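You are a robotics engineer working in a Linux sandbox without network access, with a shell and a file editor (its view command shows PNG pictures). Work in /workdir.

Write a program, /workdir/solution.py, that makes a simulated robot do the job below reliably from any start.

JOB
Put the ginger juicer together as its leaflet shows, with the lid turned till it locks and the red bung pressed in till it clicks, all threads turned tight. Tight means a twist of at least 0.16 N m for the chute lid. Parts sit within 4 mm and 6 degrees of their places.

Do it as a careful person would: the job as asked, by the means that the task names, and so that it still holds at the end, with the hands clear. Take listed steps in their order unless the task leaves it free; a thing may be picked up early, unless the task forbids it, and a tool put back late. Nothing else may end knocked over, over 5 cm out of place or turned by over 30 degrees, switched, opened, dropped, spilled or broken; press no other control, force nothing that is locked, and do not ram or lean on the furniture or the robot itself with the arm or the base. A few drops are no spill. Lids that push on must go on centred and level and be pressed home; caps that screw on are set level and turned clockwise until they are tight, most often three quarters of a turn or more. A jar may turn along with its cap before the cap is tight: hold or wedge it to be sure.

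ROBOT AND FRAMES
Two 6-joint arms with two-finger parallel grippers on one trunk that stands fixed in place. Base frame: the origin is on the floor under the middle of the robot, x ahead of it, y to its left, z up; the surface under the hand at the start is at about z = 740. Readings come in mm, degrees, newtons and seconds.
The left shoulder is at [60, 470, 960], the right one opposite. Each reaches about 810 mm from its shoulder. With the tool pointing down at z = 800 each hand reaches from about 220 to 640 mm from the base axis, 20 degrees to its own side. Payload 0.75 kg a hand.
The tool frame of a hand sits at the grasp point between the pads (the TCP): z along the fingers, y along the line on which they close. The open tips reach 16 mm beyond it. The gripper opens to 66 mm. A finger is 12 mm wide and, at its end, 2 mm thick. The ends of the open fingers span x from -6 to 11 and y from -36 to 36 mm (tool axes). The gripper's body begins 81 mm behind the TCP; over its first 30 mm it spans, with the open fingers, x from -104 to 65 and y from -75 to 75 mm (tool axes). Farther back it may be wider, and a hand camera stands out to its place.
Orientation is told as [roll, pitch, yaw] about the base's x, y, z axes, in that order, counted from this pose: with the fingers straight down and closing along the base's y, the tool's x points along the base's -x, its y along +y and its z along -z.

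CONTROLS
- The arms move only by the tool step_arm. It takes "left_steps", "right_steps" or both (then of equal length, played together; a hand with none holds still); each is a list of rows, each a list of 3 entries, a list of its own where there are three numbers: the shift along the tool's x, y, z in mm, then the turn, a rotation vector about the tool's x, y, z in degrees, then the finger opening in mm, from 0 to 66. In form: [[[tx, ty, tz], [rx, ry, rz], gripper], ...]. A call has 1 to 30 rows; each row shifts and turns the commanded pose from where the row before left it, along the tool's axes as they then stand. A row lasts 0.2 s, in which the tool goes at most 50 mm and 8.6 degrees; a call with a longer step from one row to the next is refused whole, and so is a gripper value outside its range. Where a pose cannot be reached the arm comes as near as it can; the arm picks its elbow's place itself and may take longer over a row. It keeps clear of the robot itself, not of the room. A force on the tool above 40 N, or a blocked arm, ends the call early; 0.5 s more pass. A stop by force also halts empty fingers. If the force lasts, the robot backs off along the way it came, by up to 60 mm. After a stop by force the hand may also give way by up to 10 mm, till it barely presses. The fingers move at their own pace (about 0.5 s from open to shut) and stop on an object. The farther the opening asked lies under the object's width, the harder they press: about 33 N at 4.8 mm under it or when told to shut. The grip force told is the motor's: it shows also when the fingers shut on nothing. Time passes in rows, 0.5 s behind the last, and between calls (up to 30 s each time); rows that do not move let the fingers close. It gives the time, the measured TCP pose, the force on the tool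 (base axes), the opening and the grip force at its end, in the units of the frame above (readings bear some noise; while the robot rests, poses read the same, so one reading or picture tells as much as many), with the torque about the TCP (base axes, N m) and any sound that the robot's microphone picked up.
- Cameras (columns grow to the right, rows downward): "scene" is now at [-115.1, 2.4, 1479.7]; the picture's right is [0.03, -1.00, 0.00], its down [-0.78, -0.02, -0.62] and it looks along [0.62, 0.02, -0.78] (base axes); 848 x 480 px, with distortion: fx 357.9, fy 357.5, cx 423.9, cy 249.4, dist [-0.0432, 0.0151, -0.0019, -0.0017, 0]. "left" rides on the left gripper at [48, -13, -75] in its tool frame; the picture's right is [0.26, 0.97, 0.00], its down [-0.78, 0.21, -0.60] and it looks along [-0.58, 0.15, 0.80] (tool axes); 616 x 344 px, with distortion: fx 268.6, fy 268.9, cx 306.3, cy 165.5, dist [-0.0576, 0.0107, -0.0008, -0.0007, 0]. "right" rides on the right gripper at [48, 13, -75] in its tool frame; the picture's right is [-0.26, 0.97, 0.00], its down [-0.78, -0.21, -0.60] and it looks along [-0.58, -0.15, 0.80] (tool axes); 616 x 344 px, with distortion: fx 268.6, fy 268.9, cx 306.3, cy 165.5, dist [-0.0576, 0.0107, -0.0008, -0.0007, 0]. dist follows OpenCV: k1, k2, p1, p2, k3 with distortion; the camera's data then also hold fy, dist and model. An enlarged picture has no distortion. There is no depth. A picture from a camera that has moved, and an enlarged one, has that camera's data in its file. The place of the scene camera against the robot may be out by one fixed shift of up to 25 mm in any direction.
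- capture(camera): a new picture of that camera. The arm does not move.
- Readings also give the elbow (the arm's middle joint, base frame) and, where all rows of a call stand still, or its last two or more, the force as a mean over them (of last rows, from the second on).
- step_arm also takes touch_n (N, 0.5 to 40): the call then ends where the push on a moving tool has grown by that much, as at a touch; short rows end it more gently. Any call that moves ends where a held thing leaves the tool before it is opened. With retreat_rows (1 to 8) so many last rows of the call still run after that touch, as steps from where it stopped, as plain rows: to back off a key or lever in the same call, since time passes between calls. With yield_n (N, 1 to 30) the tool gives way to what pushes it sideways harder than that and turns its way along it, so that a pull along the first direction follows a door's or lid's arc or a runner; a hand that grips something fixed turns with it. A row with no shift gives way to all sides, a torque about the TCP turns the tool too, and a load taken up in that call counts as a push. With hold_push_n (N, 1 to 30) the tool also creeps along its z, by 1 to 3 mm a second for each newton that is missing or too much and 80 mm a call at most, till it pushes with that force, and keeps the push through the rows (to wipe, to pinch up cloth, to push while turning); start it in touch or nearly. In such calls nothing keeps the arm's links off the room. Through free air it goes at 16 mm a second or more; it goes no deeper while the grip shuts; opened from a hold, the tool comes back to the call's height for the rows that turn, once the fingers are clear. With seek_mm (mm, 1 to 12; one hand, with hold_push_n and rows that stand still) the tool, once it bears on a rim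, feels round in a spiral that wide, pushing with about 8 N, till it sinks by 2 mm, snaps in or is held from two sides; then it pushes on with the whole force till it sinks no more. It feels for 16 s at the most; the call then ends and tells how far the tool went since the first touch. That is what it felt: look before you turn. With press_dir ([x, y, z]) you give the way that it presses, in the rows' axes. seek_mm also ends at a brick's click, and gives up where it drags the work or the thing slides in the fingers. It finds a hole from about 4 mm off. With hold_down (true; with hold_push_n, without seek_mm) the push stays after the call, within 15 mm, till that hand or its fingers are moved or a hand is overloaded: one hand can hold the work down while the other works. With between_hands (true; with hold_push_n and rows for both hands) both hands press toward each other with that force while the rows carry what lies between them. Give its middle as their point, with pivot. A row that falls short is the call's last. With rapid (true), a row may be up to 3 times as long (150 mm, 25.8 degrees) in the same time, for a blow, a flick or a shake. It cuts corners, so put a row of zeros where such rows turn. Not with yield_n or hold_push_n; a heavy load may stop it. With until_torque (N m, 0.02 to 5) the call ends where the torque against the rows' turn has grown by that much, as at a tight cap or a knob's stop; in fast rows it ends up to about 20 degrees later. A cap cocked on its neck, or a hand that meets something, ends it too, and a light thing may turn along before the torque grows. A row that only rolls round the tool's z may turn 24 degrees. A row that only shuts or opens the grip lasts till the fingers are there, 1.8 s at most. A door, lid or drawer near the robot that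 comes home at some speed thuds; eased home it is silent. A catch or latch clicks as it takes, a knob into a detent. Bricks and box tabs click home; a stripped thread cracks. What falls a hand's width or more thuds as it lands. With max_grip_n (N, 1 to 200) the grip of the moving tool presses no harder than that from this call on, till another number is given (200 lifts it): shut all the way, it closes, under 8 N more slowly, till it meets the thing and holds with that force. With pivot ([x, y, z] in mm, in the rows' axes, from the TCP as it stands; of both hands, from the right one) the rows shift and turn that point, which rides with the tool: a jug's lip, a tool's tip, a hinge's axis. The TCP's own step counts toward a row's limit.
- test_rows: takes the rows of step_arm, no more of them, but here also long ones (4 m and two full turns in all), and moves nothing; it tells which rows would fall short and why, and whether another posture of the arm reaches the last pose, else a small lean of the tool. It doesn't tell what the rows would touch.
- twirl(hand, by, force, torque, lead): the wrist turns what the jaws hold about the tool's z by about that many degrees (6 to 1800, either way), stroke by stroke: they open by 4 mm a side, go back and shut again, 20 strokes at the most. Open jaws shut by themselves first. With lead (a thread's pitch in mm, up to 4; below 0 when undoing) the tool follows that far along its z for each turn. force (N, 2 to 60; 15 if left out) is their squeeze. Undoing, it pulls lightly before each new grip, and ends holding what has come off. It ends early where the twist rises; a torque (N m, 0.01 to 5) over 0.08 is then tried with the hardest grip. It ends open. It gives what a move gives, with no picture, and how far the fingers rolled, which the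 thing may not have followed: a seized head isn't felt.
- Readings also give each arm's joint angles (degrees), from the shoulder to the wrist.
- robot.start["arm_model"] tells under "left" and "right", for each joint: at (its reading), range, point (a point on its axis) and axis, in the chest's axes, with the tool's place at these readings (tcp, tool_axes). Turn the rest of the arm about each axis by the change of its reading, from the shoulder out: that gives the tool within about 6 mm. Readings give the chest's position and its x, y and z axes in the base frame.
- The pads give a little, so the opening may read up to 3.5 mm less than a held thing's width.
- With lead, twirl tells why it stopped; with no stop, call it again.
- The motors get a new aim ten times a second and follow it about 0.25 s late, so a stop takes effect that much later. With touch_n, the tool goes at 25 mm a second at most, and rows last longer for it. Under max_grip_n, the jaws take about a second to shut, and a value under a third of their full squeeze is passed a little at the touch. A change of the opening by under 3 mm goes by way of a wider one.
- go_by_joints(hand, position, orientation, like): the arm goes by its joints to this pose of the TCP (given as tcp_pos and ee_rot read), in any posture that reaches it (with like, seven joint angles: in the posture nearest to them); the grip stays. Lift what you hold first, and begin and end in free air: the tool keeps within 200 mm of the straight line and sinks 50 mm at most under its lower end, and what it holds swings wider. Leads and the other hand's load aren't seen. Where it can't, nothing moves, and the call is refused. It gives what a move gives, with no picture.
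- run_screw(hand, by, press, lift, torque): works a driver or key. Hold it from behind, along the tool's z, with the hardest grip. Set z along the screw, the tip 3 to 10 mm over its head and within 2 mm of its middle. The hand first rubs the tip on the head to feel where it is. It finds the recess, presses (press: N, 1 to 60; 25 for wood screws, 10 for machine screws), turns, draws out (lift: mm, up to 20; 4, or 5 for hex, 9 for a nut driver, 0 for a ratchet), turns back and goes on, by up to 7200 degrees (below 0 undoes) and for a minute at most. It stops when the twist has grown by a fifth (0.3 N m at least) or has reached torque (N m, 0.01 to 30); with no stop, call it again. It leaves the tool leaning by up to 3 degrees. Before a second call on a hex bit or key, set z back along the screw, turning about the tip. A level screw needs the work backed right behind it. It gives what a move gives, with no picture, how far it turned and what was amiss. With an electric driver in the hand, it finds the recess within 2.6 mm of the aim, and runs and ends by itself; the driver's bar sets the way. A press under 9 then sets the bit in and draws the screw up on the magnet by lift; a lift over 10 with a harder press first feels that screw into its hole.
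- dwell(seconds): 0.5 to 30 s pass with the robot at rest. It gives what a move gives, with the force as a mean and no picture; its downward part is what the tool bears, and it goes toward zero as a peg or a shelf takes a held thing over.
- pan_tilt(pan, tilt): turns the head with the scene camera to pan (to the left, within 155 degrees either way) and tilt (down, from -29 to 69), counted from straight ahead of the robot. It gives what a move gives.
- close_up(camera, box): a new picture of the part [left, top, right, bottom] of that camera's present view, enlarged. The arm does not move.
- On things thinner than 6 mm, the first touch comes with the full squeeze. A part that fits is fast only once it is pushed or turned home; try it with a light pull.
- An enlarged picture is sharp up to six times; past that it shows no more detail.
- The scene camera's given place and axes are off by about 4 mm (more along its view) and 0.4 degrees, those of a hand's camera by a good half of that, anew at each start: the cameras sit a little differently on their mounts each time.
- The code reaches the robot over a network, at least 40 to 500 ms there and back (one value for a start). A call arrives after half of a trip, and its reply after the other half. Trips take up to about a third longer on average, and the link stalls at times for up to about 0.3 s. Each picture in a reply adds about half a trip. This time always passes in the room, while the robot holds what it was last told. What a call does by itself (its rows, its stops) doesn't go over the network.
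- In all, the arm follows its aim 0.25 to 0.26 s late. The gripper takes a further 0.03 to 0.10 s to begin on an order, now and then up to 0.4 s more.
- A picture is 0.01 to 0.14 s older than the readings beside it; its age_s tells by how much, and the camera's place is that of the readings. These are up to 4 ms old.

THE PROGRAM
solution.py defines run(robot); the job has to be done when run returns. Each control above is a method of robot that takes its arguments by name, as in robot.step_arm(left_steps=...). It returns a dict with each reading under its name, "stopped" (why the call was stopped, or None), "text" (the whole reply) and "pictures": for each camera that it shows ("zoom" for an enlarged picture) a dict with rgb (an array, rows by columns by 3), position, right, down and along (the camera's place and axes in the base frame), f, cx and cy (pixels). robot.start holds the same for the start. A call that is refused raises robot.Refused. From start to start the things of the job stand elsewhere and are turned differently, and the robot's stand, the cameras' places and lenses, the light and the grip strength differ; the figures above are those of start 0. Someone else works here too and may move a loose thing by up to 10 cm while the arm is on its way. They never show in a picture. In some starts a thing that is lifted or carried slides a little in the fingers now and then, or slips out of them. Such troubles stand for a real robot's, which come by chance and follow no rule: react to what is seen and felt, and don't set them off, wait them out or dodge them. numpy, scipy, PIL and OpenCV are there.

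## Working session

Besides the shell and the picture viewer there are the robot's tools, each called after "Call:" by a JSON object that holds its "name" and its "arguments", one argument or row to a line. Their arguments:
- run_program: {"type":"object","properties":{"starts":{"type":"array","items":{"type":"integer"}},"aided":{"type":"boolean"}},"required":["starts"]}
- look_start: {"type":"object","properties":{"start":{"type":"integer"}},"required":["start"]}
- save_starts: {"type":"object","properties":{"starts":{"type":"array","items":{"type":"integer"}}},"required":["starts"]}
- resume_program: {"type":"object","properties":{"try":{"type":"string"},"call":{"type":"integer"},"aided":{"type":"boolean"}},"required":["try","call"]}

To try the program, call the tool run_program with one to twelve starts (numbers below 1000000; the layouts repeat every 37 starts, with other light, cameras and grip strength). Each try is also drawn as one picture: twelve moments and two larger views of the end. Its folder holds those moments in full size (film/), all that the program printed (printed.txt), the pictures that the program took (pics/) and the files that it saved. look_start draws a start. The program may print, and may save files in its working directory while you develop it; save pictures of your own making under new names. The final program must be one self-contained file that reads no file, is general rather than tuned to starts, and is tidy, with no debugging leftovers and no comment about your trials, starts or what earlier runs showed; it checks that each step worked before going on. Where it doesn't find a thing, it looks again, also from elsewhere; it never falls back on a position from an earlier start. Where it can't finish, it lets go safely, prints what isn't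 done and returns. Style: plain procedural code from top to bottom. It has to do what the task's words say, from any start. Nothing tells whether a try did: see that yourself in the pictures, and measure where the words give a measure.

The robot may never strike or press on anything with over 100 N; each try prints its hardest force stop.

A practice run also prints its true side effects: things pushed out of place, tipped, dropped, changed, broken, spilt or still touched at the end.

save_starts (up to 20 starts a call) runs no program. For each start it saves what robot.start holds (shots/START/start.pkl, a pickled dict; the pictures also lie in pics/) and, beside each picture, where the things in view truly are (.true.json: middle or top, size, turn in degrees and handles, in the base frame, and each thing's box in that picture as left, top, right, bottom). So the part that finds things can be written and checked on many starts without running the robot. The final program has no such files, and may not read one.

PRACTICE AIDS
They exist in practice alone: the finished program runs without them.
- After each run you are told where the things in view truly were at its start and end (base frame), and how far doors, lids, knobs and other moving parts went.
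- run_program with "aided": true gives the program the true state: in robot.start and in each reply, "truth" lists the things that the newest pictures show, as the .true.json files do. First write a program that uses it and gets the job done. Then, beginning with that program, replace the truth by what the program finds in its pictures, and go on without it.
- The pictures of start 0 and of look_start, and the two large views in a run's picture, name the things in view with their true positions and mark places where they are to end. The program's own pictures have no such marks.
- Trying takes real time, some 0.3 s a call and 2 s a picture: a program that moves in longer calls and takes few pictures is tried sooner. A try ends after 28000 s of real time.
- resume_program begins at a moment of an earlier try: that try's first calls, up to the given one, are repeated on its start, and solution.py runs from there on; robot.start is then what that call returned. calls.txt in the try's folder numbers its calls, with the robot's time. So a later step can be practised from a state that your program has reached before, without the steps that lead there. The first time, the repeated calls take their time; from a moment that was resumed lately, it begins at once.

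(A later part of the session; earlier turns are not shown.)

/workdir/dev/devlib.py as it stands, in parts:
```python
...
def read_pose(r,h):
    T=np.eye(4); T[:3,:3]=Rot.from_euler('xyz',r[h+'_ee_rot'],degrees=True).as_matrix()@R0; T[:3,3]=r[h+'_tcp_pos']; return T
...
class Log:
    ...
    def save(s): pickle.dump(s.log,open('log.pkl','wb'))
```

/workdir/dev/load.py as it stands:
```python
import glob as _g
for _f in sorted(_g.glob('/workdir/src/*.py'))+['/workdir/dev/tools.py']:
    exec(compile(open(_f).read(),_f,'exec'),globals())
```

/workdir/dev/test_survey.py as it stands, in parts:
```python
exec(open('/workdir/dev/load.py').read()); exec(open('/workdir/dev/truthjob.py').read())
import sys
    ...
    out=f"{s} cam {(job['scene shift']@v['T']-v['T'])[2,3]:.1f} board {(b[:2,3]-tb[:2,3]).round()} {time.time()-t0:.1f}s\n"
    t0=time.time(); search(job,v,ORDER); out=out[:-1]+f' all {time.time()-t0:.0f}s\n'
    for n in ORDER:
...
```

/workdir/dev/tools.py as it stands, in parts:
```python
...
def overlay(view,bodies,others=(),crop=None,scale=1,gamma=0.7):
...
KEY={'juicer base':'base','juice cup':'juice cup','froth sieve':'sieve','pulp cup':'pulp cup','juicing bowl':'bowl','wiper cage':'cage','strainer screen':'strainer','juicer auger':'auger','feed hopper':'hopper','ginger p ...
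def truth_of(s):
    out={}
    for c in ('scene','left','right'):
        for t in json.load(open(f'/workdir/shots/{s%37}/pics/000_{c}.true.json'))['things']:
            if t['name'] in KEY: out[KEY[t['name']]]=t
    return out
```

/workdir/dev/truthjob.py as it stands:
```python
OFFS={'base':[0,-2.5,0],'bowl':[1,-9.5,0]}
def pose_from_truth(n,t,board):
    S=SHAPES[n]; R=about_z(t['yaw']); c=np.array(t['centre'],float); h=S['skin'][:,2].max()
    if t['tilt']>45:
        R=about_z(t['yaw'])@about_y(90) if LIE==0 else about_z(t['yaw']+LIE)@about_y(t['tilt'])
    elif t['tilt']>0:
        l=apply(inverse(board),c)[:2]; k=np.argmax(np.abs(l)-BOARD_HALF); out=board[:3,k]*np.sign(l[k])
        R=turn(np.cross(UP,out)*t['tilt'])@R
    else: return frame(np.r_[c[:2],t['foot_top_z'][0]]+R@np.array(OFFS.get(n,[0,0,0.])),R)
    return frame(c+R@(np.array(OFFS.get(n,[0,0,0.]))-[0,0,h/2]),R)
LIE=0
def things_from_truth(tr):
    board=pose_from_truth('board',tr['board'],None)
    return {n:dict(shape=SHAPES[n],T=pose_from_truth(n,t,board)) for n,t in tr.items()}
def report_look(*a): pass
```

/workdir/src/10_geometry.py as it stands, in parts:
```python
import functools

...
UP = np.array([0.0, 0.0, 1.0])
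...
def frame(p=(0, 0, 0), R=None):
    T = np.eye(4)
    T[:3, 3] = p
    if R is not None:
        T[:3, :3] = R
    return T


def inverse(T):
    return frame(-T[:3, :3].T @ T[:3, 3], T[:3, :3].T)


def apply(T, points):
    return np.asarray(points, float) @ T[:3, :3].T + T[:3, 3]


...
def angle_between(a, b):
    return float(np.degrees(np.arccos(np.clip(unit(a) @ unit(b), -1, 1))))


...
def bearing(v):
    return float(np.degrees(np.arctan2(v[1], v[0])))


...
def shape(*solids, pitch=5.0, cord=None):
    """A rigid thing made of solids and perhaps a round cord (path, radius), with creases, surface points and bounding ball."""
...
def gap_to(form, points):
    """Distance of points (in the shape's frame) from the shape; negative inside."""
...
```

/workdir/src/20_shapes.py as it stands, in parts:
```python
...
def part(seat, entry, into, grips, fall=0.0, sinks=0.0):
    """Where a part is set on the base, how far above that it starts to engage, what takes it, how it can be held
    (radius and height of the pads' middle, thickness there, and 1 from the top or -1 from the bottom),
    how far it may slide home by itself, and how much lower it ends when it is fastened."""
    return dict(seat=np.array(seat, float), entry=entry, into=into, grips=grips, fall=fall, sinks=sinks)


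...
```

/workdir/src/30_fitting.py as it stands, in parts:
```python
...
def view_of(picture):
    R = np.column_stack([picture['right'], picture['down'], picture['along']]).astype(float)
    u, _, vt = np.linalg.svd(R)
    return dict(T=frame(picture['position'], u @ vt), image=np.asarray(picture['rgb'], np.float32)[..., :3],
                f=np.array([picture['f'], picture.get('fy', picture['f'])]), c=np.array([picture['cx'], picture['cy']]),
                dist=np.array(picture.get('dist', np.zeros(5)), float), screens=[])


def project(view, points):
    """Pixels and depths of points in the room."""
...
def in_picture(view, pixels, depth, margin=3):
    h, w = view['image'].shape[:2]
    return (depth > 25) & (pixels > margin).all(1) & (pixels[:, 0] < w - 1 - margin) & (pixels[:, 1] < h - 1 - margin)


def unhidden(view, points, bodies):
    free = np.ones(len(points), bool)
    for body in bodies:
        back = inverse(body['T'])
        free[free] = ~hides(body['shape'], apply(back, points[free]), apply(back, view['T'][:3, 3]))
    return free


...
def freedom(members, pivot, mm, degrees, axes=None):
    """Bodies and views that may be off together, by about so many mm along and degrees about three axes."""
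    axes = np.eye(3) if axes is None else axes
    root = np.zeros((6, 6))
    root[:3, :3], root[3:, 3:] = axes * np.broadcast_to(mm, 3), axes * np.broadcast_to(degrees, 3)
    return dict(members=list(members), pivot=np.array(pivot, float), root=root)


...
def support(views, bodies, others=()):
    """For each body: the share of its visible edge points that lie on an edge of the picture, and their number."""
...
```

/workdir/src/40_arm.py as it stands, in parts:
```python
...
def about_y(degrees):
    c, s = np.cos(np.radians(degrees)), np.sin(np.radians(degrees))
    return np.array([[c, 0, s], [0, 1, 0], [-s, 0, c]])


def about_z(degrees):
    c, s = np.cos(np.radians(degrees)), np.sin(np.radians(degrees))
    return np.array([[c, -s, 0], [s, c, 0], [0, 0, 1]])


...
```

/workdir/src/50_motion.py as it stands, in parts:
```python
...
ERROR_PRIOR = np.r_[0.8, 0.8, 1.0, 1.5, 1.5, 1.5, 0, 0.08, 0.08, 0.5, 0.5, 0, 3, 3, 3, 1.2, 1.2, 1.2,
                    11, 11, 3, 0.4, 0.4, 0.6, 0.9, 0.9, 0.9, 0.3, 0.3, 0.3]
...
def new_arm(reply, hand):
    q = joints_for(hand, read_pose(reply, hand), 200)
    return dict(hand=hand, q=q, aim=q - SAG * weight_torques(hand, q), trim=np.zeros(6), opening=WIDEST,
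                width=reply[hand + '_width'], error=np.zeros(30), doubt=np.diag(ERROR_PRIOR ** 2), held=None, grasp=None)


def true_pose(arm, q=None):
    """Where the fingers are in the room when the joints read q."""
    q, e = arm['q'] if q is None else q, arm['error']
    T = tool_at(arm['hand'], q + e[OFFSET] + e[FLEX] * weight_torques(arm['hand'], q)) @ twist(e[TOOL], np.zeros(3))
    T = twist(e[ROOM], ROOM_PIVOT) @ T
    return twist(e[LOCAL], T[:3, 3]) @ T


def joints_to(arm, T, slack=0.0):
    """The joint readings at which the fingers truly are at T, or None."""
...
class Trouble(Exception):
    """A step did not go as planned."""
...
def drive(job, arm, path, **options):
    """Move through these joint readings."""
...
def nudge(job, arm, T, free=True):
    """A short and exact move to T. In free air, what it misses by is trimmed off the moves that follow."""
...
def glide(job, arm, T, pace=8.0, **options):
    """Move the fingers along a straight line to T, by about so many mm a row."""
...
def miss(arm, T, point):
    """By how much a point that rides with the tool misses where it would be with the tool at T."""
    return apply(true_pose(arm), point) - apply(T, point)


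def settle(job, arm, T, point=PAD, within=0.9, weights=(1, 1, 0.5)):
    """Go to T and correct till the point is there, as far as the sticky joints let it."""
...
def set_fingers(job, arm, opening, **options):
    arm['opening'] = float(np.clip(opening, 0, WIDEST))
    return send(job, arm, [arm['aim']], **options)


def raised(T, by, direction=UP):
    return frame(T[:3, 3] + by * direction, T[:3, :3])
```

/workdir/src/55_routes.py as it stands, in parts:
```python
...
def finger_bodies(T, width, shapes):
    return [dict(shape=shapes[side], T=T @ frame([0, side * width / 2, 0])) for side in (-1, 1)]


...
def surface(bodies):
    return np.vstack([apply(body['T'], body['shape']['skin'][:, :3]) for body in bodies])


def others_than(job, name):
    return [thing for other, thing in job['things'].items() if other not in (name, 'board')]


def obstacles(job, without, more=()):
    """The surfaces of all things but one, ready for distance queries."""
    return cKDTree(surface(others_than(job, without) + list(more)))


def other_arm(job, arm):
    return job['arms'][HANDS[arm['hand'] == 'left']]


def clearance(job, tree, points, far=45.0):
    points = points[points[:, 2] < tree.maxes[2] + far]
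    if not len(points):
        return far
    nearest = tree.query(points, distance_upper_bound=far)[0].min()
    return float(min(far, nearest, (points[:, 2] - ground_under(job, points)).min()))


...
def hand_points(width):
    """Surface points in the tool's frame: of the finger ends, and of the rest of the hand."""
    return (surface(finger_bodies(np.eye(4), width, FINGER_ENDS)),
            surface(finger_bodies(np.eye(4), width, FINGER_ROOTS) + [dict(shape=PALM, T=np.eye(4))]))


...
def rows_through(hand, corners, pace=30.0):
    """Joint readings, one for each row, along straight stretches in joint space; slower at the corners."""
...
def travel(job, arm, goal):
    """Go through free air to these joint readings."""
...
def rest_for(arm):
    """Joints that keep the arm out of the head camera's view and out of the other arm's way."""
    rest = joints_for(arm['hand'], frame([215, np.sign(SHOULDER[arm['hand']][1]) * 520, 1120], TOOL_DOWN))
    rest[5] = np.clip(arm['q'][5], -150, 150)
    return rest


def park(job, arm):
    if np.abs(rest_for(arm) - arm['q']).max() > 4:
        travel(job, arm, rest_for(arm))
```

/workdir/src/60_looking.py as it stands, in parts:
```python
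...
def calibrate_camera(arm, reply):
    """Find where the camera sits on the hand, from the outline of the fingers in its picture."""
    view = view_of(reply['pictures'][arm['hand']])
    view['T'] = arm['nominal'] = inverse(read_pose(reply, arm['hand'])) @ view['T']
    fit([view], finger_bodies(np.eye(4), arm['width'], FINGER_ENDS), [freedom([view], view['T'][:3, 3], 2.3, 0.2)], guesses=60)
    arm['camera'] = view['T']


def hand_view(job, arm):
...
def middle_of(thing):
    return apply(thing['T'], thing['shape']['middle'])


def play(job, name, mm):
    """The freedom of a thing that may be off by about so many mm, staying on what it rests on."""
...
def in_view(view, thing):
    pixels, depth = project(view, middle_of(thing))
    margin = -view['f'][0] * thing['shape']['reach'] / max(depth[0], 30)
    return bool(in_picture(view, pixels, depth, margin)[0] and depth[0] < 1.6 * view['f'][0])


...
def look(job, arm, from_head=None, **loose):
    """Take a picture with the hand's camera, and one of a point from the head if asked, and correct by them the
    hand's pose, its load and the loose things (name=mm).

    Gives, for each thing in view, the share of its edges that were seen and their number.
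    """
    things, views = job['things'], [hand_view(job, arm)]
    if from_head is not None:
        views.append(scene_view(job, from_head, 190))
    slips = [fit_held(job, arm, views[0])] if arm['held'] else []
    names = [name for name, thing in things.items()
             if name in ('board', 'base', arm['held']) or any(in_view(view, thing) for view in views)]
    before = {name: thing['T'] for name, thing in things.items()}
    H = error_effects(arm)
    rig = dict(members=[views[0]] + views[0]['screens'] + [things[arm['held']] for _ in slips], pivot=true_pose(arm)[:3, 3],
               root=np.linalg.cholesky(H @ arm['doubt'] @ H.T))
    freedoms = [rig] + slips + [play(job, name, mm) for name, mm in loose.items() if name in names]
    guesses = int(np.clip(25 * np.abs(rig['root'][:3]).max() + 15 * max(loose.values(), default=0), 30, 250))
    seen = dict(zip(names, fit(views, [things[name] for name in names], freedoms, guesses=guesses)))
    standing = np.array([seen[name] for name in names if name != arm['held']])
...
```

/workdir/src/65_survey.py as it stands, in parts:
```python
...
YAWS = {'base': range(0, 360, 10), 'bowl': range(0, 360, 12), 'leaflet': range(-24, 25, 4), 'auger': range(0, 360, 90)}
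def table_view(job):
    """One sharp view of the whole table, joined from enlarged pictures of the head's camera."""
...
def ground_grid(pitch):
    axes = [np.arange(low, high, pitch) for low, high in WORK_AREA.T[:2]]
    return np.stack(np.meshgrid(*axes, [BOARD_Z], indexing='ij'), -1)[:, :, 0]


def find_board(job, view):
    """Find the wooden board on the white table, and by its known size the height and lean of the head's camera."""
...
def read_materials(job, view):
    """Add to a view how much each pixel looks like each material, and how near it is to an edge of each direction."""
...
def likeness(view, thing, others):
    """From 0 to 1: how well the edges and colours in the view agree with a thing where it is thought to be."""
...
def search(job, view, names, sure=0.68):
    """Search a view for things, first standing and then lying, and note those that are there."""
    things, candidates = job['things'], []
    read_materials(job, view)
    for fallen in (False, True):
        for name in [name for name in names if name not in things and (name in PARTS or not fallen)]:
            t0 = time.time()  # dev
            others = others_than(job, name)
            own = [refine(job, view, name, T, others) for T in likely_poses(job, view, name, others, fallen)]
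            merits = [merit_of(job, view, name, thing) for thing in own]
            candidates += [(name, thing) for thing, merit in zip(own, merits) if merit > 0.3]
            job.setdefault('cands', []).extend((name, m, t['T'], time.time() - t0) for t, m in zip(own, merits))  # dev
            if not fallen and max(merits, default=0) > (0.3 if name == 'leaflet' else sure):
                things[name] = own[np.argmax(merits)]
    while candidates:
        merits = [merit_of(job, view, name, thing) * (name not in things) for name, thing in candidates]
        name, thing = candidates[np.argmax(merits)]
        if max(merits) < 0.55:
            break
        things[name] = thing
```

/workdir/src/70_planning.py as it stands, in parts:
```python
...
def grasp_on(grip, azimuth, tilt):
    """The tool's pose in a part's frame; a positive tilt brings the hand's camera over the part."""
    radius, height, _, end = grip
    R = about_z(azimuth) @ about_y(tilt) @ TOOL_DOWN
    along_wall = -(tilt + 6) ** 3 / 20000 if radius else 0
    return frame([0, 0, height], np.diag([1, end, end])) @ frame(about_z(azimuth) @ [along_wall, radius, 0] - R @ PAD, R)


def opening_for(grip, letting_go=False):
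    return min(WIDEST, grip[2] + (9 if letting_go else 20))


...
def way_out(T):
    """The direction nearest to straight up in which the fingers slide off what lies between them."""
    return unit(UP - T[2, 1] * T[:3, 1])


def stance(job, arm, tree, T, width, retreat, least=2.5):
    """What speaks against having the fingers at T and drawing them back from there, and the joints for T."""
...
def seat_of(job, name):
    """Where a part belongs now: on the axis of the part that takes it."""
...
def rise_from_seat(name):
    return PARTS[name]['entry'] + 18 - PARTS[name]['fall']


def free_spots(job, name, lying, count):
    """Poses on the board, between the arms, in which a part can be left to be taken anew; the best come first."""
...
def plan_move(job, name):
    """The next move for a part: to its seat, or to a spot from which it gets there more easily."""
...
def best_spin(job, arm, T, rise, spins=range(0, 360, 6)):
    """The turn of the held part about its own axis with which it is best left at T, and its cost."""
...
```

```bash
cd /workdir; cp -r src /tmp/src_backup_1; python - <<'EOF'
import re
p='src/60_looking.py'; s=open(p).read()
s=s.replace("""    view['T'] = arm['nominal'] = inverse(read_pose(reply, arm['hand'])) @ view['T']
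""","""    view['T'] = arm['nominal'] = inverse(read_pose(reply, arm['hand'])) @ view['T']
""")
s=s.replace("""    arm['camera'] = view['T']
""","""    arm['camera'], arm['views'] = view['T'], [view]
""")
s=s.replace("""    things, views = job['things'], [hand_view(job, arm)]
    if from_head""","""    things = job['things']
    views = arm['views'] = [hand_view(job, arm)]
    if from_head""")
s=s.replace("""             if name in ('board', 'base', arm['held']) or any(in_view(view, thing) for view in views)]""",
"""             if name in ('board', 'base', arm['held']) or (name != 'leaflet' and any(in_view(view, thing) for view in views))]""")
s+='''

def well_seen(seen, name, share=0.55):
    return name in seen and seen[name][0] > share and seen[name][1] >= 20


def refit(job, views, name, starts, mm, degrees):
    """Fit a part to these views from each of some poses, free in all directions, and keep what fits best."""
    thing, others, tries = job['things'][name], others_than(job, name), []
    for T in starts:
        thing['T'] = T
        loose = freedom([thing], middle_of(thing), mm, [degrees, degrees, degrees if name in YAWS else 0.01], T[:3, :3])
        share, count = fit(views, [thing], [loose], others, int(30 + 25 * mm))[0]
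        tries.append((count * (share - 0.5), share, thing['T']))
    say('refit', name, [(round(a), round(b, 2), T[:3, 3].round(1), round(angle_between(T[:3, 2], UP), 1)) for a, b, T in tries])  # dev
    _, share, thing['T'] = max(tries, key=lambda entry: entry[0])
    return share
'''
open(p,'w').write(s)

p='src/50_motion.py'; s=open(p).read()
s=s.replace("""doubt=np.diag(ERROR_PRIOR ** 2), held=None, grasp=None)""","""doubt=np.diag(ERROR_PRIOR ** 2), oriented=False,
                held=None, grasp=None, grip=None, exit=None)""")
open(p,'w').write(s)

p='src/65_survey.py'; s=open(p).read()
s=s.replace("""    things, candidates = job['things'], []
    read_materials(job, view)
""","""    things, candidates = job['things'], []
""")
open(p,'w').write(s)
p='dev/test_survey.py'; s=open(p).read()
s=s.replace("t0=time.time(); search(","t0=time.time(); read_materials(job,v); search(")
open(p,'w').write(s)
EOF
cat > src/68_finding.py <<'EOF'


# ---------------------------------------------------------------- keeping track of where things are

SEARCH_ORDER = ('base', 'leaflet', 'bowl', 'lid', 'pulp cup', 'strainer', 'juice cup', 'pusher', 'cage', 'auger', 'bung',
                'sieve', 'hopper')


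def loose_parts(job):
    held = [arm['held'] for arm in job['arms'].values()]
    return [name for name in PARTS if name in job['things'] and name not in job['mounted'] + held]


def add_holder(job):
    """A bung that stands upright is in its holder."""
    things = job['things']
    if 'bung' in loose_parts(job) and things['bung']['T'][2, 2] > 0.9 and not job['tries']['mount', 'bung', 'lifted']:
        things['holder'] = dict(shape=SHAPES['holder'], T=things['bung']['T'] @ frame(-HOLDER_DEPTH * UP))


def follow_juicer(job, view):
    """Find the base, with all that is mounted on it, anew in a view."""
    things = job['things']
    before, riders = things['base']['T'], [things[name] for name in job['mounted']]
    if fit([view], [things['base']] + riders, [play(job, 'base', 2.5)], others_than(job, 'base'), 60)[0][0] < 0.45:
        before = things.pop('base')['T']
        for name in job['mounted']:
            del things[name]
        search(job, view, ['base'])
        things.setdefault('base', dict(shape=SHAPES['base'], T=before))
        for name, rider in zip(job['mounted'], riders):
            things[name] = dict(rider, T=things['base']['T'] @ inverse(before) @ rider['T'])


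def survey(job):
    """Look over the table from the head: keep what still is where it was, and search for the rest."""
    things = job['things']
    view = table_view(job)
    if 'board' not in things:
        find_board(job, view)
    read_materials(job, view)
    if 'base' in things:
        follow_juicer(job, view)
    for name in loose_parts(job):
        others = others_than(job, name)
        share, count = support([view], [things[name]], others)[0]
        if count > 30 and likeness(view, things[name], others) < 0.5:
            say('gone', name, share, count)  # dev
            del things[name]
    search(job, view, SEARCH_ORDER)
    add_holder(job)
    report_survey(job, view)  # dev
    if 'base' not in things:
        raise Trouble('the base is not to be seen')


def shows(view, places, bodies):
    pixels, depth = project(view, places)
    shown = in_picture(view, pixels, depth, 0.15 * view['f'][0])
    shown[shown] = unhidden(view, places[shown], bodies)
    return shown


def vantage(job, arm, places):
    """The joints from which a hand's camera, well above all things, sees these places best; its worth, and which it sees."""
    bodies = others_than(job, arm['held'])
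    height = 90 + max(surface([body])[:, 2].max() for body in bodies if body['shape'] is not SHAPES['leaflet'])
    tree, options = obstacles(job, arm['held']), []
    for x, y in itertools.product(range(280, 641, 90), range(-450, 451, 100)):
        for azimuth, tilt in itertools.product(range(0, 360, 45), (-10, 15, 40)):
            T = frame([x, y, max(height, 990)], about_z(azimuth) @ about_y(tilt) @ TOOL_DOWN)
            q = joints_to(arm, T, -8)
            if q is not None:
                view = dict(arm['views'][0], T=T @ arm['camera'])
                worth = np.minimum(350 / np.linalg.norm(places - view['T'][:3, 3], axis=1), 1) ** 3
                options.append((worth @ shows(view, places, []), q, T, view, worth))
    best = (0.0, None, None)
    for hope, q, T, view, worth in sorted(options, key=lambda option: -option[0]):
        if hope > best[0] and clearance(job, tree, apply(T, np.vstack(hand_points(WIDEST))), 60.0) >= 60:
            shown = shows(view, places, bodies + finger_bodies(T, WIDEST, FINGER_SCREENS))
            best = max(best, (worth @ shown, q, shown & (worth > 0.3)), key=lambda option: option[0])
    return best


def take_bearings(job, arm):
    """Learn from pictures of the table, taken high above it, how far a hand truly is from where it reads."""
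    park(job, other_arm(job, arm))
    marks = [job['things'][name] for name in ['base'] + loose_parts(job)]
    places = np.vstack([surface([mark])[::60] + 8 * UP for mark in marks])
    for attempt in range(4):
        if arm['oriented']:
            return
        arm['error'], arm['doubt'], arm['opening'] = np.zeros(30), np.diag(ERROR_PRIOR ** 2), WIDEST
        chosen = places[np.random.default_rng(attempt).random(len(places)) < 0.5 ** attempt]
        travel(job, arm, vantage(job, arm, chosen)[1])
        arm['oriented'] = well_seen(look(job, arm), 'all', 0.62)
    if not arm['oriented']:
        raise Trouble('the %s hand does not find its bearings' % arm['hand'])


def hunt(job, name):
    """Look with the hands' cameras for a part, first at the places that the head does not see."""
    places = ground_grid(20.0).reshape(-1, 3) + 14 * UP
    tree = obstacles(job, None)
    places = places[(tree.query(places)[0] > 14) & (places[:, 0] > DECK_X)]
    hidden = ~shows(job['scene'], places, others_than(job, None))
    behind = ~unhidden(job['scene'], places, [job['things'][n] for n in ('leaflet',) if n in job['things']])
    for wanted in (places[hidden & ~behind], places[~behind]):
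        for _ in range(3):
            options = [(vantage(job, arm, wanted), arm) for arm in job['arms'].values()] if len(wanted) else []
            if not options or max(option[0][0] for option in options) < 1:
                break
            (_, q, shown), arm = max(options, key=lambda option: option[0][0])
            wanted = wanted[~shown]
            park(job, other_arm(job, arm))
            take_bearings(job, arm)
            travel(job, arm, q)
            if well_seen(look(job, arm), 'all', 0.45):
                read_materials(job, arm['views'][0])
                search(job, arm['views'][0], [name])
                report_survey(job, arm['views'][0])  # dev
            if name in job['things']:
                return add_holder(job)
    raise Trouble('the %s is nowhere to be seen' % name)
EOF
cat > src/80_handling.py <<'EOF'


# ---------------------------------------------------------------- taking and placing

def depth_of(thing, tool, grip, out):
    """How far the fingers have to draw back from a grasp to be clear of the part."""
    points = surface([thing])
    aside = np.linalg.norm(np.cross(points - apply(tool, PAD), out), axis=1)
    near = points[aside < aside.min() + grip[2] / 2 + 14]
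    return max((near @ out).max() - (apply(tool, hand_points(opening_for(grip))[0]) @ out).min(), 0.0)


def hover(job, arm, T, out, heights):
    """Travel to the first of these heights over T that the arm reaches; it is the way back from there on."""
    for height in heights:
        q = joints_to(arm, raised(T, height, out), 4)
        if q is not None:
            travel(job, arm, q)
            arm['exit'] = raised(T, height, out)
            return
    raise Trouble('a pose is out of reach')


def withdraw(job, arm):
    """Draw the hand back the way it came in."""
    T, arm['exit'] = arm['exit'], None
    if T is not None:
        glide(job, arm, T, 7)


def lose(job, name, why):
    """Forget where a part was, so that it is searched for anew."""
    job['things'].pop(name, None)
    if name in job['mounted']:
        job['mounted'].remove(name)
    for arm in job['arms'].values():
        if arm['held'] == name:
            arm['held'] = None
    raise Trouble('the %s %s' % (name, why))


def sight(job, arm, name):
    """Look at a part that is to be taken. Tells whether it lies as it was thought to."""
    thing = job['things'][name]
    before, seen = thing['T'], look(job, arm, **{name: 2.0})
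    fallen = before[2, 2] < 0.7
    if well_seen(seen, 'all', 0.45) and (fallen or not well_seen(seen, name, 0.7)):
        flipped = thing['T'] @ frame(2 * thing['shape']['middle'] * UP, np.diag([1, -1, -1]))
        if refit(job, arm['views'], name, [thing['T'], flipped] if fallen else [before], 3.5, 7) > 0.6:
            seen = look(job, arm, **{name: 1.0})
    if not well_seen(seen, name, 0.6):
        arm['oriented'] = well_seen(seen, 'all', 0.3)
        lose(job, name, 'is not where it was')
    for other in loose_parts(job):
        if other in seen and seen[other][0] < 0.3 and seen[other][1] > 60:
            lose(job, other, 'is not where it was')
    return angle_between(before[:3, 2], thing['T'][:3, 2]) < 25


def check_hold(job, arm, from_head=None, **loose):
    """Look, and make sure that the part still is between the pads."""
    name = arm['held']
    seen = look(job, arm, from_head, **loose)
    pads = [PAD + [x, side * arm['width'] / 2, z] for x in (-4, 4) for side in (-1, 1) for z in (-8, 0, 4)]
    gap = gap_to(SHAPES[name], apply(arm['grasp'], pads)).min()
    if not well_seen(seen, name, 0.5) or gap > 3.5 or arm['width'] < 0.5 * arm['grip'][2] - 5:
        say('hold', gap, arm['width'], seen.get(name))  # dev
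        lose(job, name, 'is not in the hand')
    return seen


def take(job, name, move):
    """Grasp a part as planned and lift it. Tells whether it did; it does not where the part lies otherwise than thought."""
    arm, thing, grip, grasp = move['arm'], job['things'][name], move['grip'], move['grasp']
    out = way_out(thing['T'] @ grasp)
    depth = depth_of(thing, thing['T'] @ grasp, grip, out)
    arm['opening'] = opening_for(grip)
    hover(job, arm, thing['T'] @ grasp, out, [depth + 28, depth + 18, depth + 9])
    if not sight(job, arm, name):
        return False
    settle(job, arm, raised(thing['T'] @ grasp, depth + 5, out), within=2.0)
    if not well_seen(look(job, arm, **{name: 0.7}), name):
        lose(job, name, 'is not where it was')
    tool = thing['T'] @ grasp
    arm['exit'] = raised(tool, depth + 9, out)
    settle(job, arm, raised(tool, depth + 3, out), within=1.0 if arm['opening'] == WIDEST else 1.6)
    glide(job, arm, tool, 5)
    for _ in range(3):
        if 1.8 < np.linalg.norm(miss(arm, tool, PAD)) < 9:
            nudge(job, arm, tool)
    say('take miss', miss(arm, tool, PAD))  # dev
    if miss(arm, tool, PAD) @ out > 5:
        raise Trouble('the fingers do not get round the %s' % name)
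    held = inverse(thing['T']) @ true_pose(arm)
    arm['held'], arm['grip'], arm['grasp'] = name, grip, held @ frame([0, apply(inverse(held), grasp[:3, 3])[1], 0])
    on_juicer = np.linalg.norm((thing['T'] - seat_of(job, name))[:2, 3]) < 15
    set_fingers(job, arm, 0)
    say('width', arm['width'])  # dev
    job['tries']['mount', name, 'lifted'] += 1
    rises = [PARTS[name]['entry'] + more for more in (18, 8)] if on_juicer else [30, 20, 12]
    rise = next((rise for rise in rises if joints_to(arm, raised(true_pose(arm), rise), 4) is not None), rises[-1])
    glide(job, arm, raised(true_pose(arm), rise), 6)
    arm['exit'] = None
    check_hold(job, arm)
    return True


def choose_place(job, arm, spot):
    """Where the held part is to be left, as it now sits in the hand: as planned if that can be done, else on a free spot."""
    name = arm['held']
    if spot is None:
        if best_spin(job, arm, raised(seat_of(job, name), PARTS[name]['fall']), rise_from_seat(name))[0] < np.inf:
            return None
    elif best_spin(job, arm, spot, 30)[0] < np.inf:
        return spot
    for lying in (False, True):
        options = [(best_spin(job, arm, T, 30, range(0, 360, 15))[0], T) for T in free_spots(job, name, lying, 6)]
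        if options and min(cost for cost, _ in options) < np.inf:
            return min(options, key=lambda option: option[0])[1]
    raise Trouble('there is no place to leave the %s' % name)


def lower(job, arm, place, entry, fall, loose):
    """Line the held part up over its place and lower it. Gives by how much it stays too high."""
    name = arm['held']

    def hand_at(height):
        return raised(place() @ arm['grasp'], height)

    def foot():
        return inverse(arm['grasp'])[:3, 3]

    hover(job, arm, hand_at(entry), UP, [20, 13, 7])
    for height in (entry + 7, entry + 3):
        check_hold(job, arm, apply(place(), entry * UP) if loose else None, **loose)
        settle(job, arm, hand_at(height), foot(), within=2.0 if height > entry + 5 or not loose else 0.9)
        say('hover miss', miss(arm, hand_at(height), foot()))  # dev
    arm['exit'] = hand_at(entry + 10)
    if entry - 9 > fall + 5:
        glide(job, arm, hand_at(entry - 9), 4)
        look(job, arm)
        say('entry miss', miss(arm, hand_at(entry - 9), foot()))  # dev
        if miss(arm, hand_at(entry - 9), foot())[2] > 7.5:
            return entry - fall
    if entry - fall > 4:
        glide(job, arm, hand_at(fall), 4)
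    for beyond in (0.5, 2.0, 4.0):
        if miss(arm, hand_at(fall), foot())[2] > 0.7 + 0.4 * fall:
            nudge(job, arm, hand_at(fall - beyond), False)
    look(job, arm)
    say('seat miss', name, miss(arm, hand_at(fall), foot()))  # dev
    return miss(arm, hand_at(fall), foot())[2]


def let_go(job, arm, T):
    """Open the fingers and draw them off the part, which is to come to rest at T."""
    name, tool = arm['held'], true_pose(arm)
    thing, out = job['things'][name], way_out(tool)
    released, thing['T'], arm['held'] = thing['T'], T, None
    set_fingers(job, arm, opening_for(arm['grip'], True))
    depth = depth_of(dict(thing, T=released), tool, arm['grip'], out)
    rise = next((depth + more for more in (22, 14) if joints_to(arm, raised(tool, depth + more, out), 4) is not None), depth + 6)
    arm['exit'] = raised(tool, rise, out)
    withdraw(job, arm)
    return released


def is_seated(job, name):
    T, seat = job['things'][name]['T'], seat_of(job, name)
    off = apply(inverse(seat), T[:3, 3])
    say('seated?', name, off, angle_between(T[:3, 2], UP))  # dev
    return (np.hypot(*off[:2]) < 3.8 and -3 - PARTS[name]['sinks'] < off[2] < 2.8
            and angle_between(T[:3, 2], UP) < (9 if name == 'bung' else 4.5))


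def put(job, arm, spot):
    """Set the held part on its seat, or on a spot of the board, let go and see how it has come to rest."""
    name = arm['held']
    info, spot = PARTS[name], choose_place(job, arm, spot)
    entry, fall, rise = (info['entry'], info['fall'], rise_from_seat(name)) if spot is None else (0, 0, 30)
    loose = {'base': 0.3, info['into']: 0.4} if spot is None else {}
    spins = range(0, 360, 5)

    def place():
        return (seat_of(job, name) if spot is None else spot) @ frame(R=about_z(spin))

    for attempt in range(4):
        spin = 0
        cost, spin = best_spin(job, arm, raised(place(), fall), rise, spins)
        if cost == np.inf:
            raise Trouble('the hand cannot bring the %s to its place' % name)
        if lower(job, arm, place, entry, fall, loose) < 3.5 + 0.2 * fall:
            break
        withdraw(job, arm)
        # The auger's socket is a hexagon: a third of its pitch further round, it may fit.
        spins = range(spin + 20, spin + 380, 60 if name == 'auger' else 10)
    else:
        raise Trouble('the %s does not go down' % name)
    rest = place()
    released = let_go(job, arm, rest)
    job['mounted'] += [name] * (spot is None)
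    look(job, arm, middle_of(job['things'][name]), **{name: 1.0})
    share = refit(job, arm['views'], name, [job['things'][name]['T'], released], *((1.0, 1.5) if spot is None else (2.5, 4)))
    if share < 0.5:
        lose(job, name, 'has not stayed where it was put')
    if spot is None and not is_seated(job, name):
        job['mounted'].remove(name)


def mount(job, name):
    """One move of a part towards its seat."""
    arm, spot = next((arm for arm in job['arms'].values() if arm['held'] == name), None), None
    if arm is None:
        if name not in job['things']:
            hunt(job, name)
        move = plan_move(job, name)
        report_plan(job, name, move)  # dev
        arm, spot = move['arm'], move['spot']
        park(job, other_arm(job, arm))
        take_bearings(job, arm)
        if not take(job, name, move):
            return withdraw(job, arm)
    put(job, arm, spot)
EOF
cat > src/85_fastening.py <<'EOF'


# ---------------------------------------------------------------- pressing the bung home

SPOUT_UNDERSIDE = 13.0
BUNG_HEIGHT = 22.2


def pinch_on(azimuth, pitch, side, height):
    """The tool's pose in the bowl's frame with one finger over the bung and one under the spout."""
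    z = about_z(azimuth) @ about_y(pitch) @ [1.0, 0, 0]
    y = about_z(azimuth) @ about_y(pitch) @ (side * UP)
    R = np.column_stack([np.cross(y, z), y, z])
    return frame([PARTS['bung']['seat'][0], 0, height] - R @ PAD, R)


def plan_pinch(job, height, opening):
    """The best arm and direction from which to squeeze the bung into the spout."""
    tree, bowl = obstacles(job, None), job['things']['bowl']['T']
    options = [(np.inf, None, None)]
    for arm, azimuth, pitch, side in itertools.product(job['arms'].values(), range(-120, 121, 10), (5, 9, 13), (-1, 1)):
        T = bowl @ pinch_on(azimuth, pitch, side, height)
        cost = stance(job, arm, tree, T, opening, -45 * T[:3, 2], 1.5)[0] + ((pitch - 5) / 6) ** 2
        options.append((cost, arm, (azimuth, pitch, side)))
    return min(options, key=lambda option: option[0])


def press_bung(job):
    """Squeeze bung and spout between the fingers, so that the bowl does not tip, till the bung clicks."""
    things = job['things']
    top = PARTS['bung']['seat'][2] - PARTS['bowl']['seat'][2] + BUNG_HEIGHT
    height, opening = (top + SPOUT_UNDERSIDE) / 2 + 0.5, top - SPOUT_UNDERSIDE + 10
    cost, arm, way = plan_pinch(job, height, opening)
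    if arm is None:
        raise Trouble('no hand can reach under the spout')
    say('PINCH', arm['hand'], way, cost)  # dev

    def hand_at(back):
        return things['bowl']['T'] @ pinch_on(*way, height) @ frame([0, 0, -back])

    park(job, other_arm(job, arm))
    take_bearings(job, arm)
    arm['opening'] = opening
    hover(job, arm, hand_at(0), -hand_at(0)[:3, 2], [48, 40])
    for back in (24, 20):
        if not well_seen(look(job, arm, base=0.3, bowl=0.5, bung=0.7), 'bung', 0.45):
            lose(job, 'bung', 'is not in the spout')
        settle(job, arm, hand_at(back), within=1.2, weights=(0.7, 0.7, 1))
        say('miss', miss(arm, hand_at(back), PAD))  # dev
    arm['exit'] = hand_at(45)
    glide(job, arm, hand_at(0), 5)
    look(job, arm, bung=0.5)
    settle(job, arm, hand_at(0), within=1.6, weights=(1, 1, 0.7))
    say('miss', miss(arm, hand_at(0), PAD))  # dev
    heard = len(job['sounds'])
    set_fingers(job, arm, 0)
    if len(job['sounds']) == heard:
        set_fingers(job, arm, 0)
    clicked = any('snap' in sound or 'click' in sound for sound in job['sounds'][heard:])
    say('pinch', arm['width'], job['sounds'][heard:], tr_line('bowl', 'bung'))  # dev
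    set_fingers(job, arm, opening - 3)
    arm['exit'] = raised(true_pose(arm), -45, true_pose(arm)[:3, 2])
    withdraw(job, arm)
    resting = seat_of(job, 'bung')
    things['bung']['T'] = raised(resting, -PARTS['bung']['sinks'] * clicked)
    look(job, arm, apply(resting, 10 * UP), bowl=1.0, bung=1.0)
    share = refit(job, arm['views'], 'bung', [resting, raised(resting, -PARTS['bung']['sinks'])], 1.0, 1.5)
    say(tr_line('bowl', 'bung'))  # dev
    if clicked or (share > 0.6 and (seat_of(job, 'bung') - things['bung']['T'])[2, 3] > PARTS['bung']['sinks'] - 0.8):
        job['fastened'].append('bung')
    elif share < 0.45:
        lose(job, 'bung', 'is not in the spout')
    elif not is_seated(job, 'bung'):
        job['mounted'].remove('bung')


# ---------------------------------------------------------------- turning the lid

TURNING_GRIP = 18.0
TIGHT = 0.24


def plan_strokes(job):
    """The arm, tilt and azimuths for the longest easy clockwise stroke around the lid's chute."""
    tree, centre = obstacles(job, 'lid'), job['things']['lid']['T'][:3, 3]
    best = (0.0, None)
    for arm, tilt in itertools.product(job['arms'].values(), (-60, -52, -44, -36, -28, 44, 57)):
        outward = bearing(centre - SHOULDER[arm['hand']]) + (180 if tilt > 0 else 0)
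        arc, worth, before = [], 0.0, None
        for azimuth in outward + np.arange(55, -56, -5):
            cost, q = stance(job, arm, tree, frame(centre) @ grasp_on(PARTS['lid']['grips'][0], azimuth, tilt), WIDEST, 25 * UP)
            if cost > 2.2 or (arc and np.abs(q - before).max() > 20):
                arc, worth = [], 0.0
            if cost <= 2.2:
                arc, worth, before = arc + [azimuth], worth + 1 / (1 + cost) / (1 + (tilt / 80) ** 2), q
                if worth > best[0]:
                    best = (worth, (arm, tilt, arc[0], arc[-1]))
    if best[1] is None or best[1][2] - best[1][3] < 15:
        raise Trouble('no hand can turn the lid')
    return best[1]


def circle(job, arm, pose_at, start, end, step):
    """Move the fingers through the poses for the azimuths from start to end. Gives the torque about the vertical at the end."""
    path = [joints_to(arm, pose_at(a), 5) for a in np.linspace(start, end, 2 + int(abs(end - start) / step))[1:]]
    if any(q is None for q in path):
        raise Trouble('a turn is out of reach')
    reply = drive(job, arm, path)
    if reply['stopped']:
        raise Trouble('a turn was stopped: %s' % reply['stopped'])
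    return reply[arm['hand'] + '_ft_torque'][2]


def turn_lid(job):
    """Turn the lid clockwise by its chute, stroke by stroke, till it stops and the pads slip at well over the twist asked.

    The joints' friction is in the torque that is read, so a first stroke with open fingers shows what is to be taken off.
    """
    lid = job['things']['lid']
    arm, tilt, start, end = plan_strokes(job)
    say('STROKES', arm['hand'], tilt, start - end)  # dev
    stops = np.linspace(start, end, 4)

    def hand_at(azimuth, height=-1.0):
        return frame(lid['T'][:3, 3] + height * UP) @ grasp_on(PARTS['lid']['grips'][0], azimuth, tilt)

    def stroke():
        return np.array([circle(job, arm, hand_at, a, b, 4.0) for a, b in zip(stops, stops[1:])])

    park(job, other_arm(job, arm))
    take_bearings(job, arm)
    arm['opening'] = WIDEST
    hover(job, arm, hand_at(start), UP, [36, 26])
    look(job, arm, base=0.3, lid=0.7)
    settle(job, arm, hand_at(start, 22), within=2.0)
    glide(job, arm, hand_at(start))
    friction, turned, firm = stroke(), 0.0, 0
    while firm < 2 and turned < 900:
        circle(job, arm, hand_at, end, start, 7.0)
        if not well_seen(look(job, arm, base=0.3, lid=0.7), 'lid'):
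            raise Trouble('the lid is not to be seen')
        settle(job, arm, hand_at(start, 0), within=1.4)
        set_fingers(job, arm, 0, max_grip_n=TURNING_GRIP)
        twists = stroke() - friction
        say('stroke', turned, arm['width'], twists, friction, tr_line('base', 'bowl', 'lid'))  # dev
        set_fingers(job, arm, WIDEST, max_grip_n=200)
        turned, firm = turned + start - end, firm + 1 if twists[1:].mean() > TIGHT else 0
        arm['exit'] = raised(true_pose(arm), 26)
    withdraw(job, arm)
    look(job, arm, middle_of(lid), base=0.5, bowl=0.5, lid=1.0)
    refit(job, arm['views'], 'lid', [lid['T']], 1.0, 1.5)
    say(tr_line('base', 'bowl', 'lid'))  # dev
    if firm < 2 or not is_seated(job, 'lid'):
        raise Trouble('the lid does not get tight')
    job['fastened'].append('lid')
EOF
cat > src/90_main.py <<'EOF'


# ---------------------------------------------------------------- the job

FASTENING = {'bung': press_bung, 'lid': turn_lid}
MOST_TRIES = 9


def steps_left(job):
    """What is still to do, in the leaflet's order."""
    steps = [(verb, name) for name in PARTS for verb in ('mount', 'fasten') if verb == 'mount' or name in FASTENING]
    return [(verb, name) for verb, name in steps if name not in job['mounted' if verb == 'mount' else 'fastened']]


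def begin(robot):
    """Calibrate the hands' cameras, swing the arms out of the head's view and point the head at the table."""
    job = dict(robot=robot, things={}, mounted=[], fastened=[], sounds=[], tries=collections.Counter(),
               arms={hand: new_arm(robot.start, hand) for hand in HANDS})
    JOB.update(job); job = JOB  # dev
    for arm in job['arms'].values():
        calibrate_camera(arm, robot.start)
        drive(job, arm, rows_through(arm['hand'], [arm['q'], rest_for(arm)]))
    for pan, tilt in ((0, 50), (-6, 46), (6, 54)):
        robot.pan_tilt(pan=pan, tilt=tilt)
        job['scene'], job['things'] = view_of(robot.capture(camera='scene')['pictures']['scene']), {}
        try:
            survey(job)
            break
        except Trouble as trouble:
            print('Looking again:', trouble)
    return job


def clear_hands(job):
    """Draw both hands out of the work and to their rest. A hand keeps a part that it is seen to hold."""
    for arm in job['arms'].values():
        with contextlib.suppress(Trouble):
            if arm['held']:
                check_hold(job, arm)
        if not arm['held'] and arm['opening'] < arm['width'] + 4:
            set_fingers(job, arm, max(arm['width'] + 9, 20), max_grip_n=200)
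        for retreat in (lambda: withdraw(job, arm), lambda: park(job, arm), lambda: glide(job, arm, raised(true_pose(arm), 40)),
                        lambda: park(job, arm)):
            with contextlib.suppress(Trouble):
                if np.abs(rest_for(arm) - arm['q']).max() > 4:
                    retreat()


def work(job):
    """Do the steps in their order. After any trouble, step back, survey the table anew and try again."""
    while steps_left(job):
        step = verb, name = steps_left(job)[0]
        checkpoint(job)  # dev
        job['tries'][step] += 1
        if job['tries'][step] > MOST_TRIES:
            return
        try:
            if verb == 'mount':
                mount(job, name)
            else:
                FASTENING[name](job)
        except Trouble as trouble:
            say('TROUBLE', trouble, last_text())  # dev
            print('Trying again:', trouble)
            clear_hands(job)
            with contextlib.suppress(Trouble):
                survey(job)


def run(robot):
    job = begin(robot)
    if 'base' in job['things']:
        work(job)
        for arm in job['arms'].values():
            with contextlib.suppress(Trouble):
                if arm['held']:
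                    put(job, arm, next(iter(free_spots(job, arm['held'], False, 1)), None))
        clear_hands(job)
    left = ['%s the %s' % step for step in steps_left(job)]
    print('Not done: ' + ', '.join(left) if left else 'The juicer is put together.')
EOF
sed -i 's/^import functools$/import collections\nimport contextlib\nimport functools\nimport itertools/' src/10_geometry.py
cat > dev/harness.py <<'EOF'
import sys, re, traceback, shutil; sys.path.insert(0,'/workdir/dev')
exec(open(globals().get('LOAD','/workdir/dev/load.py')).read()); exec(open('/workdir/dev/truthjob.py').read())
from devlib import Log
JOB={}
def call_no(): return len(JOB['robot'].log)-1+JOB.get('call0',0)
def say(*a): print(f"[{call_no()}]",*a,flush=True)
def latest_truth(n=2):
    return {KEY[t['name']]:t for _,k,r in JOB['robot'].log[-n:] for t in r.get('truth',[]) if t['name'] in KEY}
def centre_of(n,T): return apply(JOB.get('fix',np.eye(4))@T,np.array([0,0,SHAPES[n]['skin'][:,2].max()/2])-np.array(OFFS.get(n,[0,0,0.])))
def report_look(job,arm,views,seen,rig):
    k=call_no(); th=job['things']
    names=[n for n in seen if n!='all']
    for i,view in enumerate(views):
        img=overlay(view,[th[n] for n in names],scale=924/view['image'].shape[1])
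        Image.fromarray(img[:516]).save(f'look{k-len(views)+1+i:03d}.jpg',quality=85)
    tr=latest_truth(); msg=''
    for n in names:
        if n in tr and (n==arm['held'] or n==job.get('focus')):
            msg+=f" {n}: e {(centre_of(n,th[n]['T'])-tr[n]['centre']).round(1)} tilt {angle_between(th[n]['T'][:3,2],UP):.1f}/{tr[n]['tilt']} foot {tr[n]['foot_top_z'][0]}"
    say('look',arm['hand'][0],' '.join(f"{n[:5]}={a:.2f}/{b}" for n,(a,b) in seen.items() if b>15),'shift',rig['shift'].round(1),msg)
def report_survey(job,view):
    tr=latest_truth(14); th=job['things']
    if 'fix' not in job and 'base' in tr and 'base' in th:
        E=np.array([np.array(tr[n]['centre'])-centre_of(n,th[n]['T']) for n in th if n in tr and n not in('board',)])
        job['fix']=frame(np.median(E,axis=0)*[1,1,0])
    Image.fromarray(overlay(view,list(th.values()))).save(f'survey{call_no():03d}.jpg',quality=85)
    say('SURVEY missing',[n for n in SEARCH_ORDER if n not in th],'fix',job.get('fix',np.eye(4))[:2,3],
        ' '.join(f"{n}:e{np.linalg.norm(centre_of(n,t['T'])-tr[n]['centre']):.0f}" for n,t in th.items() if n in tr and n!='board' and np.linalg.norm(centre_of(n,t['T'])-tr[n]['centre'])>3))
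def report_plan(job,name,m):
    job['focus']=name; g=m['grasp']
    say('PLAN',name,m['arm']['hand'],m['grip'],'tilt',round(np.degrees(np.arctan2(g[2,0],-g[2,2]))),'cost',round(m['cost'],1),'' if m['spot'] is None else f"relay {m['spot'][:3,3].round()} {m['spot'][2,2]:.1f}")
def checkpoint(job):
    d={a:b for a,b in job.items() if a not in('robot','things','cands')}; d['things']={n:{a:b for a,b in t.items() if a!='shape'} for n,t in job['things'].items()}
    slim=lambda v:{**{a:b for a,b in v.items() if a!='layers'},'image':np.zeros(v['image'].shape[:2]+(0,)),'screens':[]}
    d['scene']=slim(d['scene']); d['arms']={h:dict(a,views=[slim(a['views'][0])]) for h,a in d['arms'].items()}
    pickle.dump(d,open(f'state{call_no():03d}.pkl','wb')); say('STEP',steps_left(job)[:1],round(time.process_time()))
def load_state(path):
    d=pickle.load(open(path,'rb'))
    for n,t in d['things'].items(): t['shape']=SHAPES[n]
    return d
def restore(robot,path):
    JOB.update(load_state(path)); JOB['robot']=Log(robot); JOB['call0']=int(re.search(r'state(\d+)',path)[1])
    return JOB
def start_no(): return int(os.getcwd().split('start')[-1].split('_')[0])
def tr_line(*names):
    t=latest_truth(); return ' '.join(f"{n}:{t[n]['centre']} y{t[n]['yaw']:.0f} t{t[n]['tilt']} {t[n]['foot_top_z']}" for n in names if n in t)
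def last_text(n=1):
    return [l for l in JOB['robot'].log[-n][2]['text'].splitlines() if not re.match(r'(time|left_|right_|chest|head|.* joints allow)',l)][:3]
real_run=run
def run(robot):
    try:
        if globals().get('STATE'):
            job=restore(robot,STATE); work(job); clear_hands(job); print('left',steps_left(job))
        else: real_run(Log(robot))
    except Exception: traceback.print_exc(file=sys.stdout)
    finally:
        if 'robot' in JOB: JOB['robot'].save(); print(JOB['sounds'],dict(JOB['tries']))
        print('.'*1500)
EOF
echo "exec(open('/workdir/dev/harness.py').read())" > solution.py
cat >> solution.py <<'EOF'
dev_run=run
def run(robot): dev_run(robot)
EOF
export OMP_NUM_THREADS=1 OPENBLAS_NUM_THREADS=1; python -c "exec(open('solution.py').read()); print('ok')"
```

```text
ok
```

```bash
cd /workdir; cat > dev/plan_fast.py <<'EOF'
exec(open('/workdir/dev/load.py').read()); exec(open('/workdir/dev/truthjob.py').read())
import sys
for s in map(int,sys.argv[1:]):
    st=pickle.load(open(f'/workdir/shots/{s}/start.pkl','rb')); tr=truth_of(s)
    job=dict(things=things_from_truth(tr),mounted=[],arms={h:new_arm(st,h) for h in HANDS})
    job['things'].setdefault('leaflet',dict(shape=SHAPES['leaflet'],T=frame([max(job['things']['board']['T'][0,3]+240,680),job['things']['board']['T'][1,3]+30,740])))
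    out=''
    for h,a in job['arms'].items():
        a['q']=rest_for(a)
        if s<3:
            calibrate_camera(a,st); t=time.time()
            places=np.vstack([surface([job['things'][n]])[::60]+8*UP for n in ['base']+loose_parts(job)])
            w,q,sh=vantage(job,a,places); print(len(places),round(w),q.round(),true_pose(a,q)[:3,3].round(),round(time.time()-t,1))
    for n in PARTS:
        if n=='cage':
            c,a,w=plan_pinch(job,34.2,51.3); out+=f" pinch {c:.1f} {a and a['hand'][0]} {w}"
        if n=='hopper':
            try: a,t,a0,a1=plan_strokes(job); out+=f" strokes {a['hand'][0]} {t} {a0-a1:.0f}"
            except Trouble: out+=' NOSTROKES'
        job['things'][n]=dict(shape=SHAPES[n],T=seat_of(job,n)); job['mounted'].append(n)
    print(s,job['things']['base']['T'][:2,3].round(),round(tr['base']['yaw']),out,flush=True)
EOF
export OMP_NUM_THREADS=1 OPENBLAS_NUM_THREADS=1; (python dev/plan_fast.py $(seq 0 18) > /tmp/a.txt 2>&1 &) ; python dev/plan_fast.py $(seq 19 36) > /tmp/b.txt 2>&1; sleep 8; cat /tmp/a.txt /tmp/b.txt
```

```text
351 71 [-24.  -7. 121.  29.  32. 136.] [460. 350. 990.] 1.0
351 63 [  57.   30.   68.  -37.   63. -111.] [460. -50. 990.] 1.0
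0 [476.  60.] -177  pinch 2.3 l (100, 5, -1) strokes l -28 110
351 64 [-38.  24.  70.  -1.  76.   7.] [460. 150. 990.] 0.7
351 57 [  57.   30.   68.  -37.   63. -111.] [460. -50. 990.] 1.2
1 [540. -70.] -90  pinch 2.3 r (100, 5, -1) strokes r -36 110
351 67 [-25.  17.  82.  -9.  78.  67.] [460. 250. 990.] 0.8
351 63 [  50.   15.   93.  -39.   51. -111.] [ 460. -150.  990.] 0.9
2 [550. -25.] -54  pinch 3.0 r (80, 9, 1) strokes r -44 90
3 [586.  77.] 70  pinch 2.5 l (-90, 5, -1) strokes l -44 100
4 [598.  49.] -117  pinch 3.1 l (100, 5, -1) strokes l -44 70
5 [619. 133.] -94  pinch 2.4 l (100, 5, -1) strokes l -44 100
6 [570. -49.] -118  pinch 2.4 l (100, 5, -1) strokes r -44 90
7 [540.  30.] -90  pinch 2.3 l (100, 5, -1) strokes l -44 100
8 [607.  95.] -94  pinch 2.4 l (100, 5, -1) strokes l -44 90
9 [590.  80.] -90  pinch 2.3 l (100, 5, -1) strokes l -44 100
10 [490.  30.] -90  pinch 2.3 l (100, 5, -1) strokes l -36 110
11 [589.  73.] 106  pinch 2.4 r (-90, 5, -1) strokes l -44 90
12 [536. -20.] -89  pinch 2.3 l (100, 5, -1) strokes r -44 100
13 [541. 154.] -91  pinch 2.5 l (90, 9, 1) strokes l -28 110
14 [447.  24.] -16  pinch 2.4 l (-90, 9, -1) strokes l -28 110
15 [556.   6.] 100  pinch 2.4 r (-90, 5, -1) strokes l -44 80
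16 [535. -22.] -89  pinch 2.4 l (90, 9, 1) strokes r -44 100
17 [480.  75.] -177  pinch 2.3 l (100, 5, -1) strokes l -28 110
18 [565.  79.] -120  pinch 3.8 l (70, 9, 1) strokes l -44 110
19 [490. 130.] -90  pinch 2.3 l (100, 5, -1) strokes l -28 110
20 [547.  55.] -104  pinch 2.4 l (100, 5, -1) strokes l -44 110
21 [532. -63.] -90  pinch 2.3 r (100, 5, -1) strokes r -36 110
22 [490.  30.] -90  pinch 2.4 l (90, 5, 1) strokes l -36 110
23 [506.  28.] -93  pinch 2.5 l (90, 9, 1) strokes l -36 110
24 [569. -45.] -71  pinch 2.5 r (90, 5, 1) strokes r -44 90
25 [492. 150.] -173  pinch 2.3 l (100, 5, -1) strokes l -28 110
26 [540.  80.] -90  pinch 2.3 l (100, 5, -1) strokes l -36 110
27 [525. -47.] -172  pinch 3.3 l (100, 9, -1) strokes r -36 110
28 [591.  32.] -91  pinch 2.3 l (100, 5, -1) strokes l -44 70
29 [576.  11.] -74  pinch 2.4 l (90, 5, 1) strokes l -52 80
30 [489. 133.] -91  pinch 2.3 l (100, 5, -1) strokes l -28 110
31 [490.  30.] -90  pinch 2.3 l (100, 5, -1) strokes l -36 110
32 [538. -32.] -90  pinch 2.3 l (100, 5, -1) strokes r -44 100
33 [529. -10.] -89  pinch 2.3 l (100, 5, -1) strokes r -44 100
34 [540.  30.] -90  pinch 2.3 l (100, 5, -1) strokes l -44 100
35 [544. 104.] -10  pinch 2.3 l (-90, 5, -1) strokes l -28 110
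36 [534. -21.] -90  pinch 2.3 l (100, 5, -1) strokes r -44 100
```

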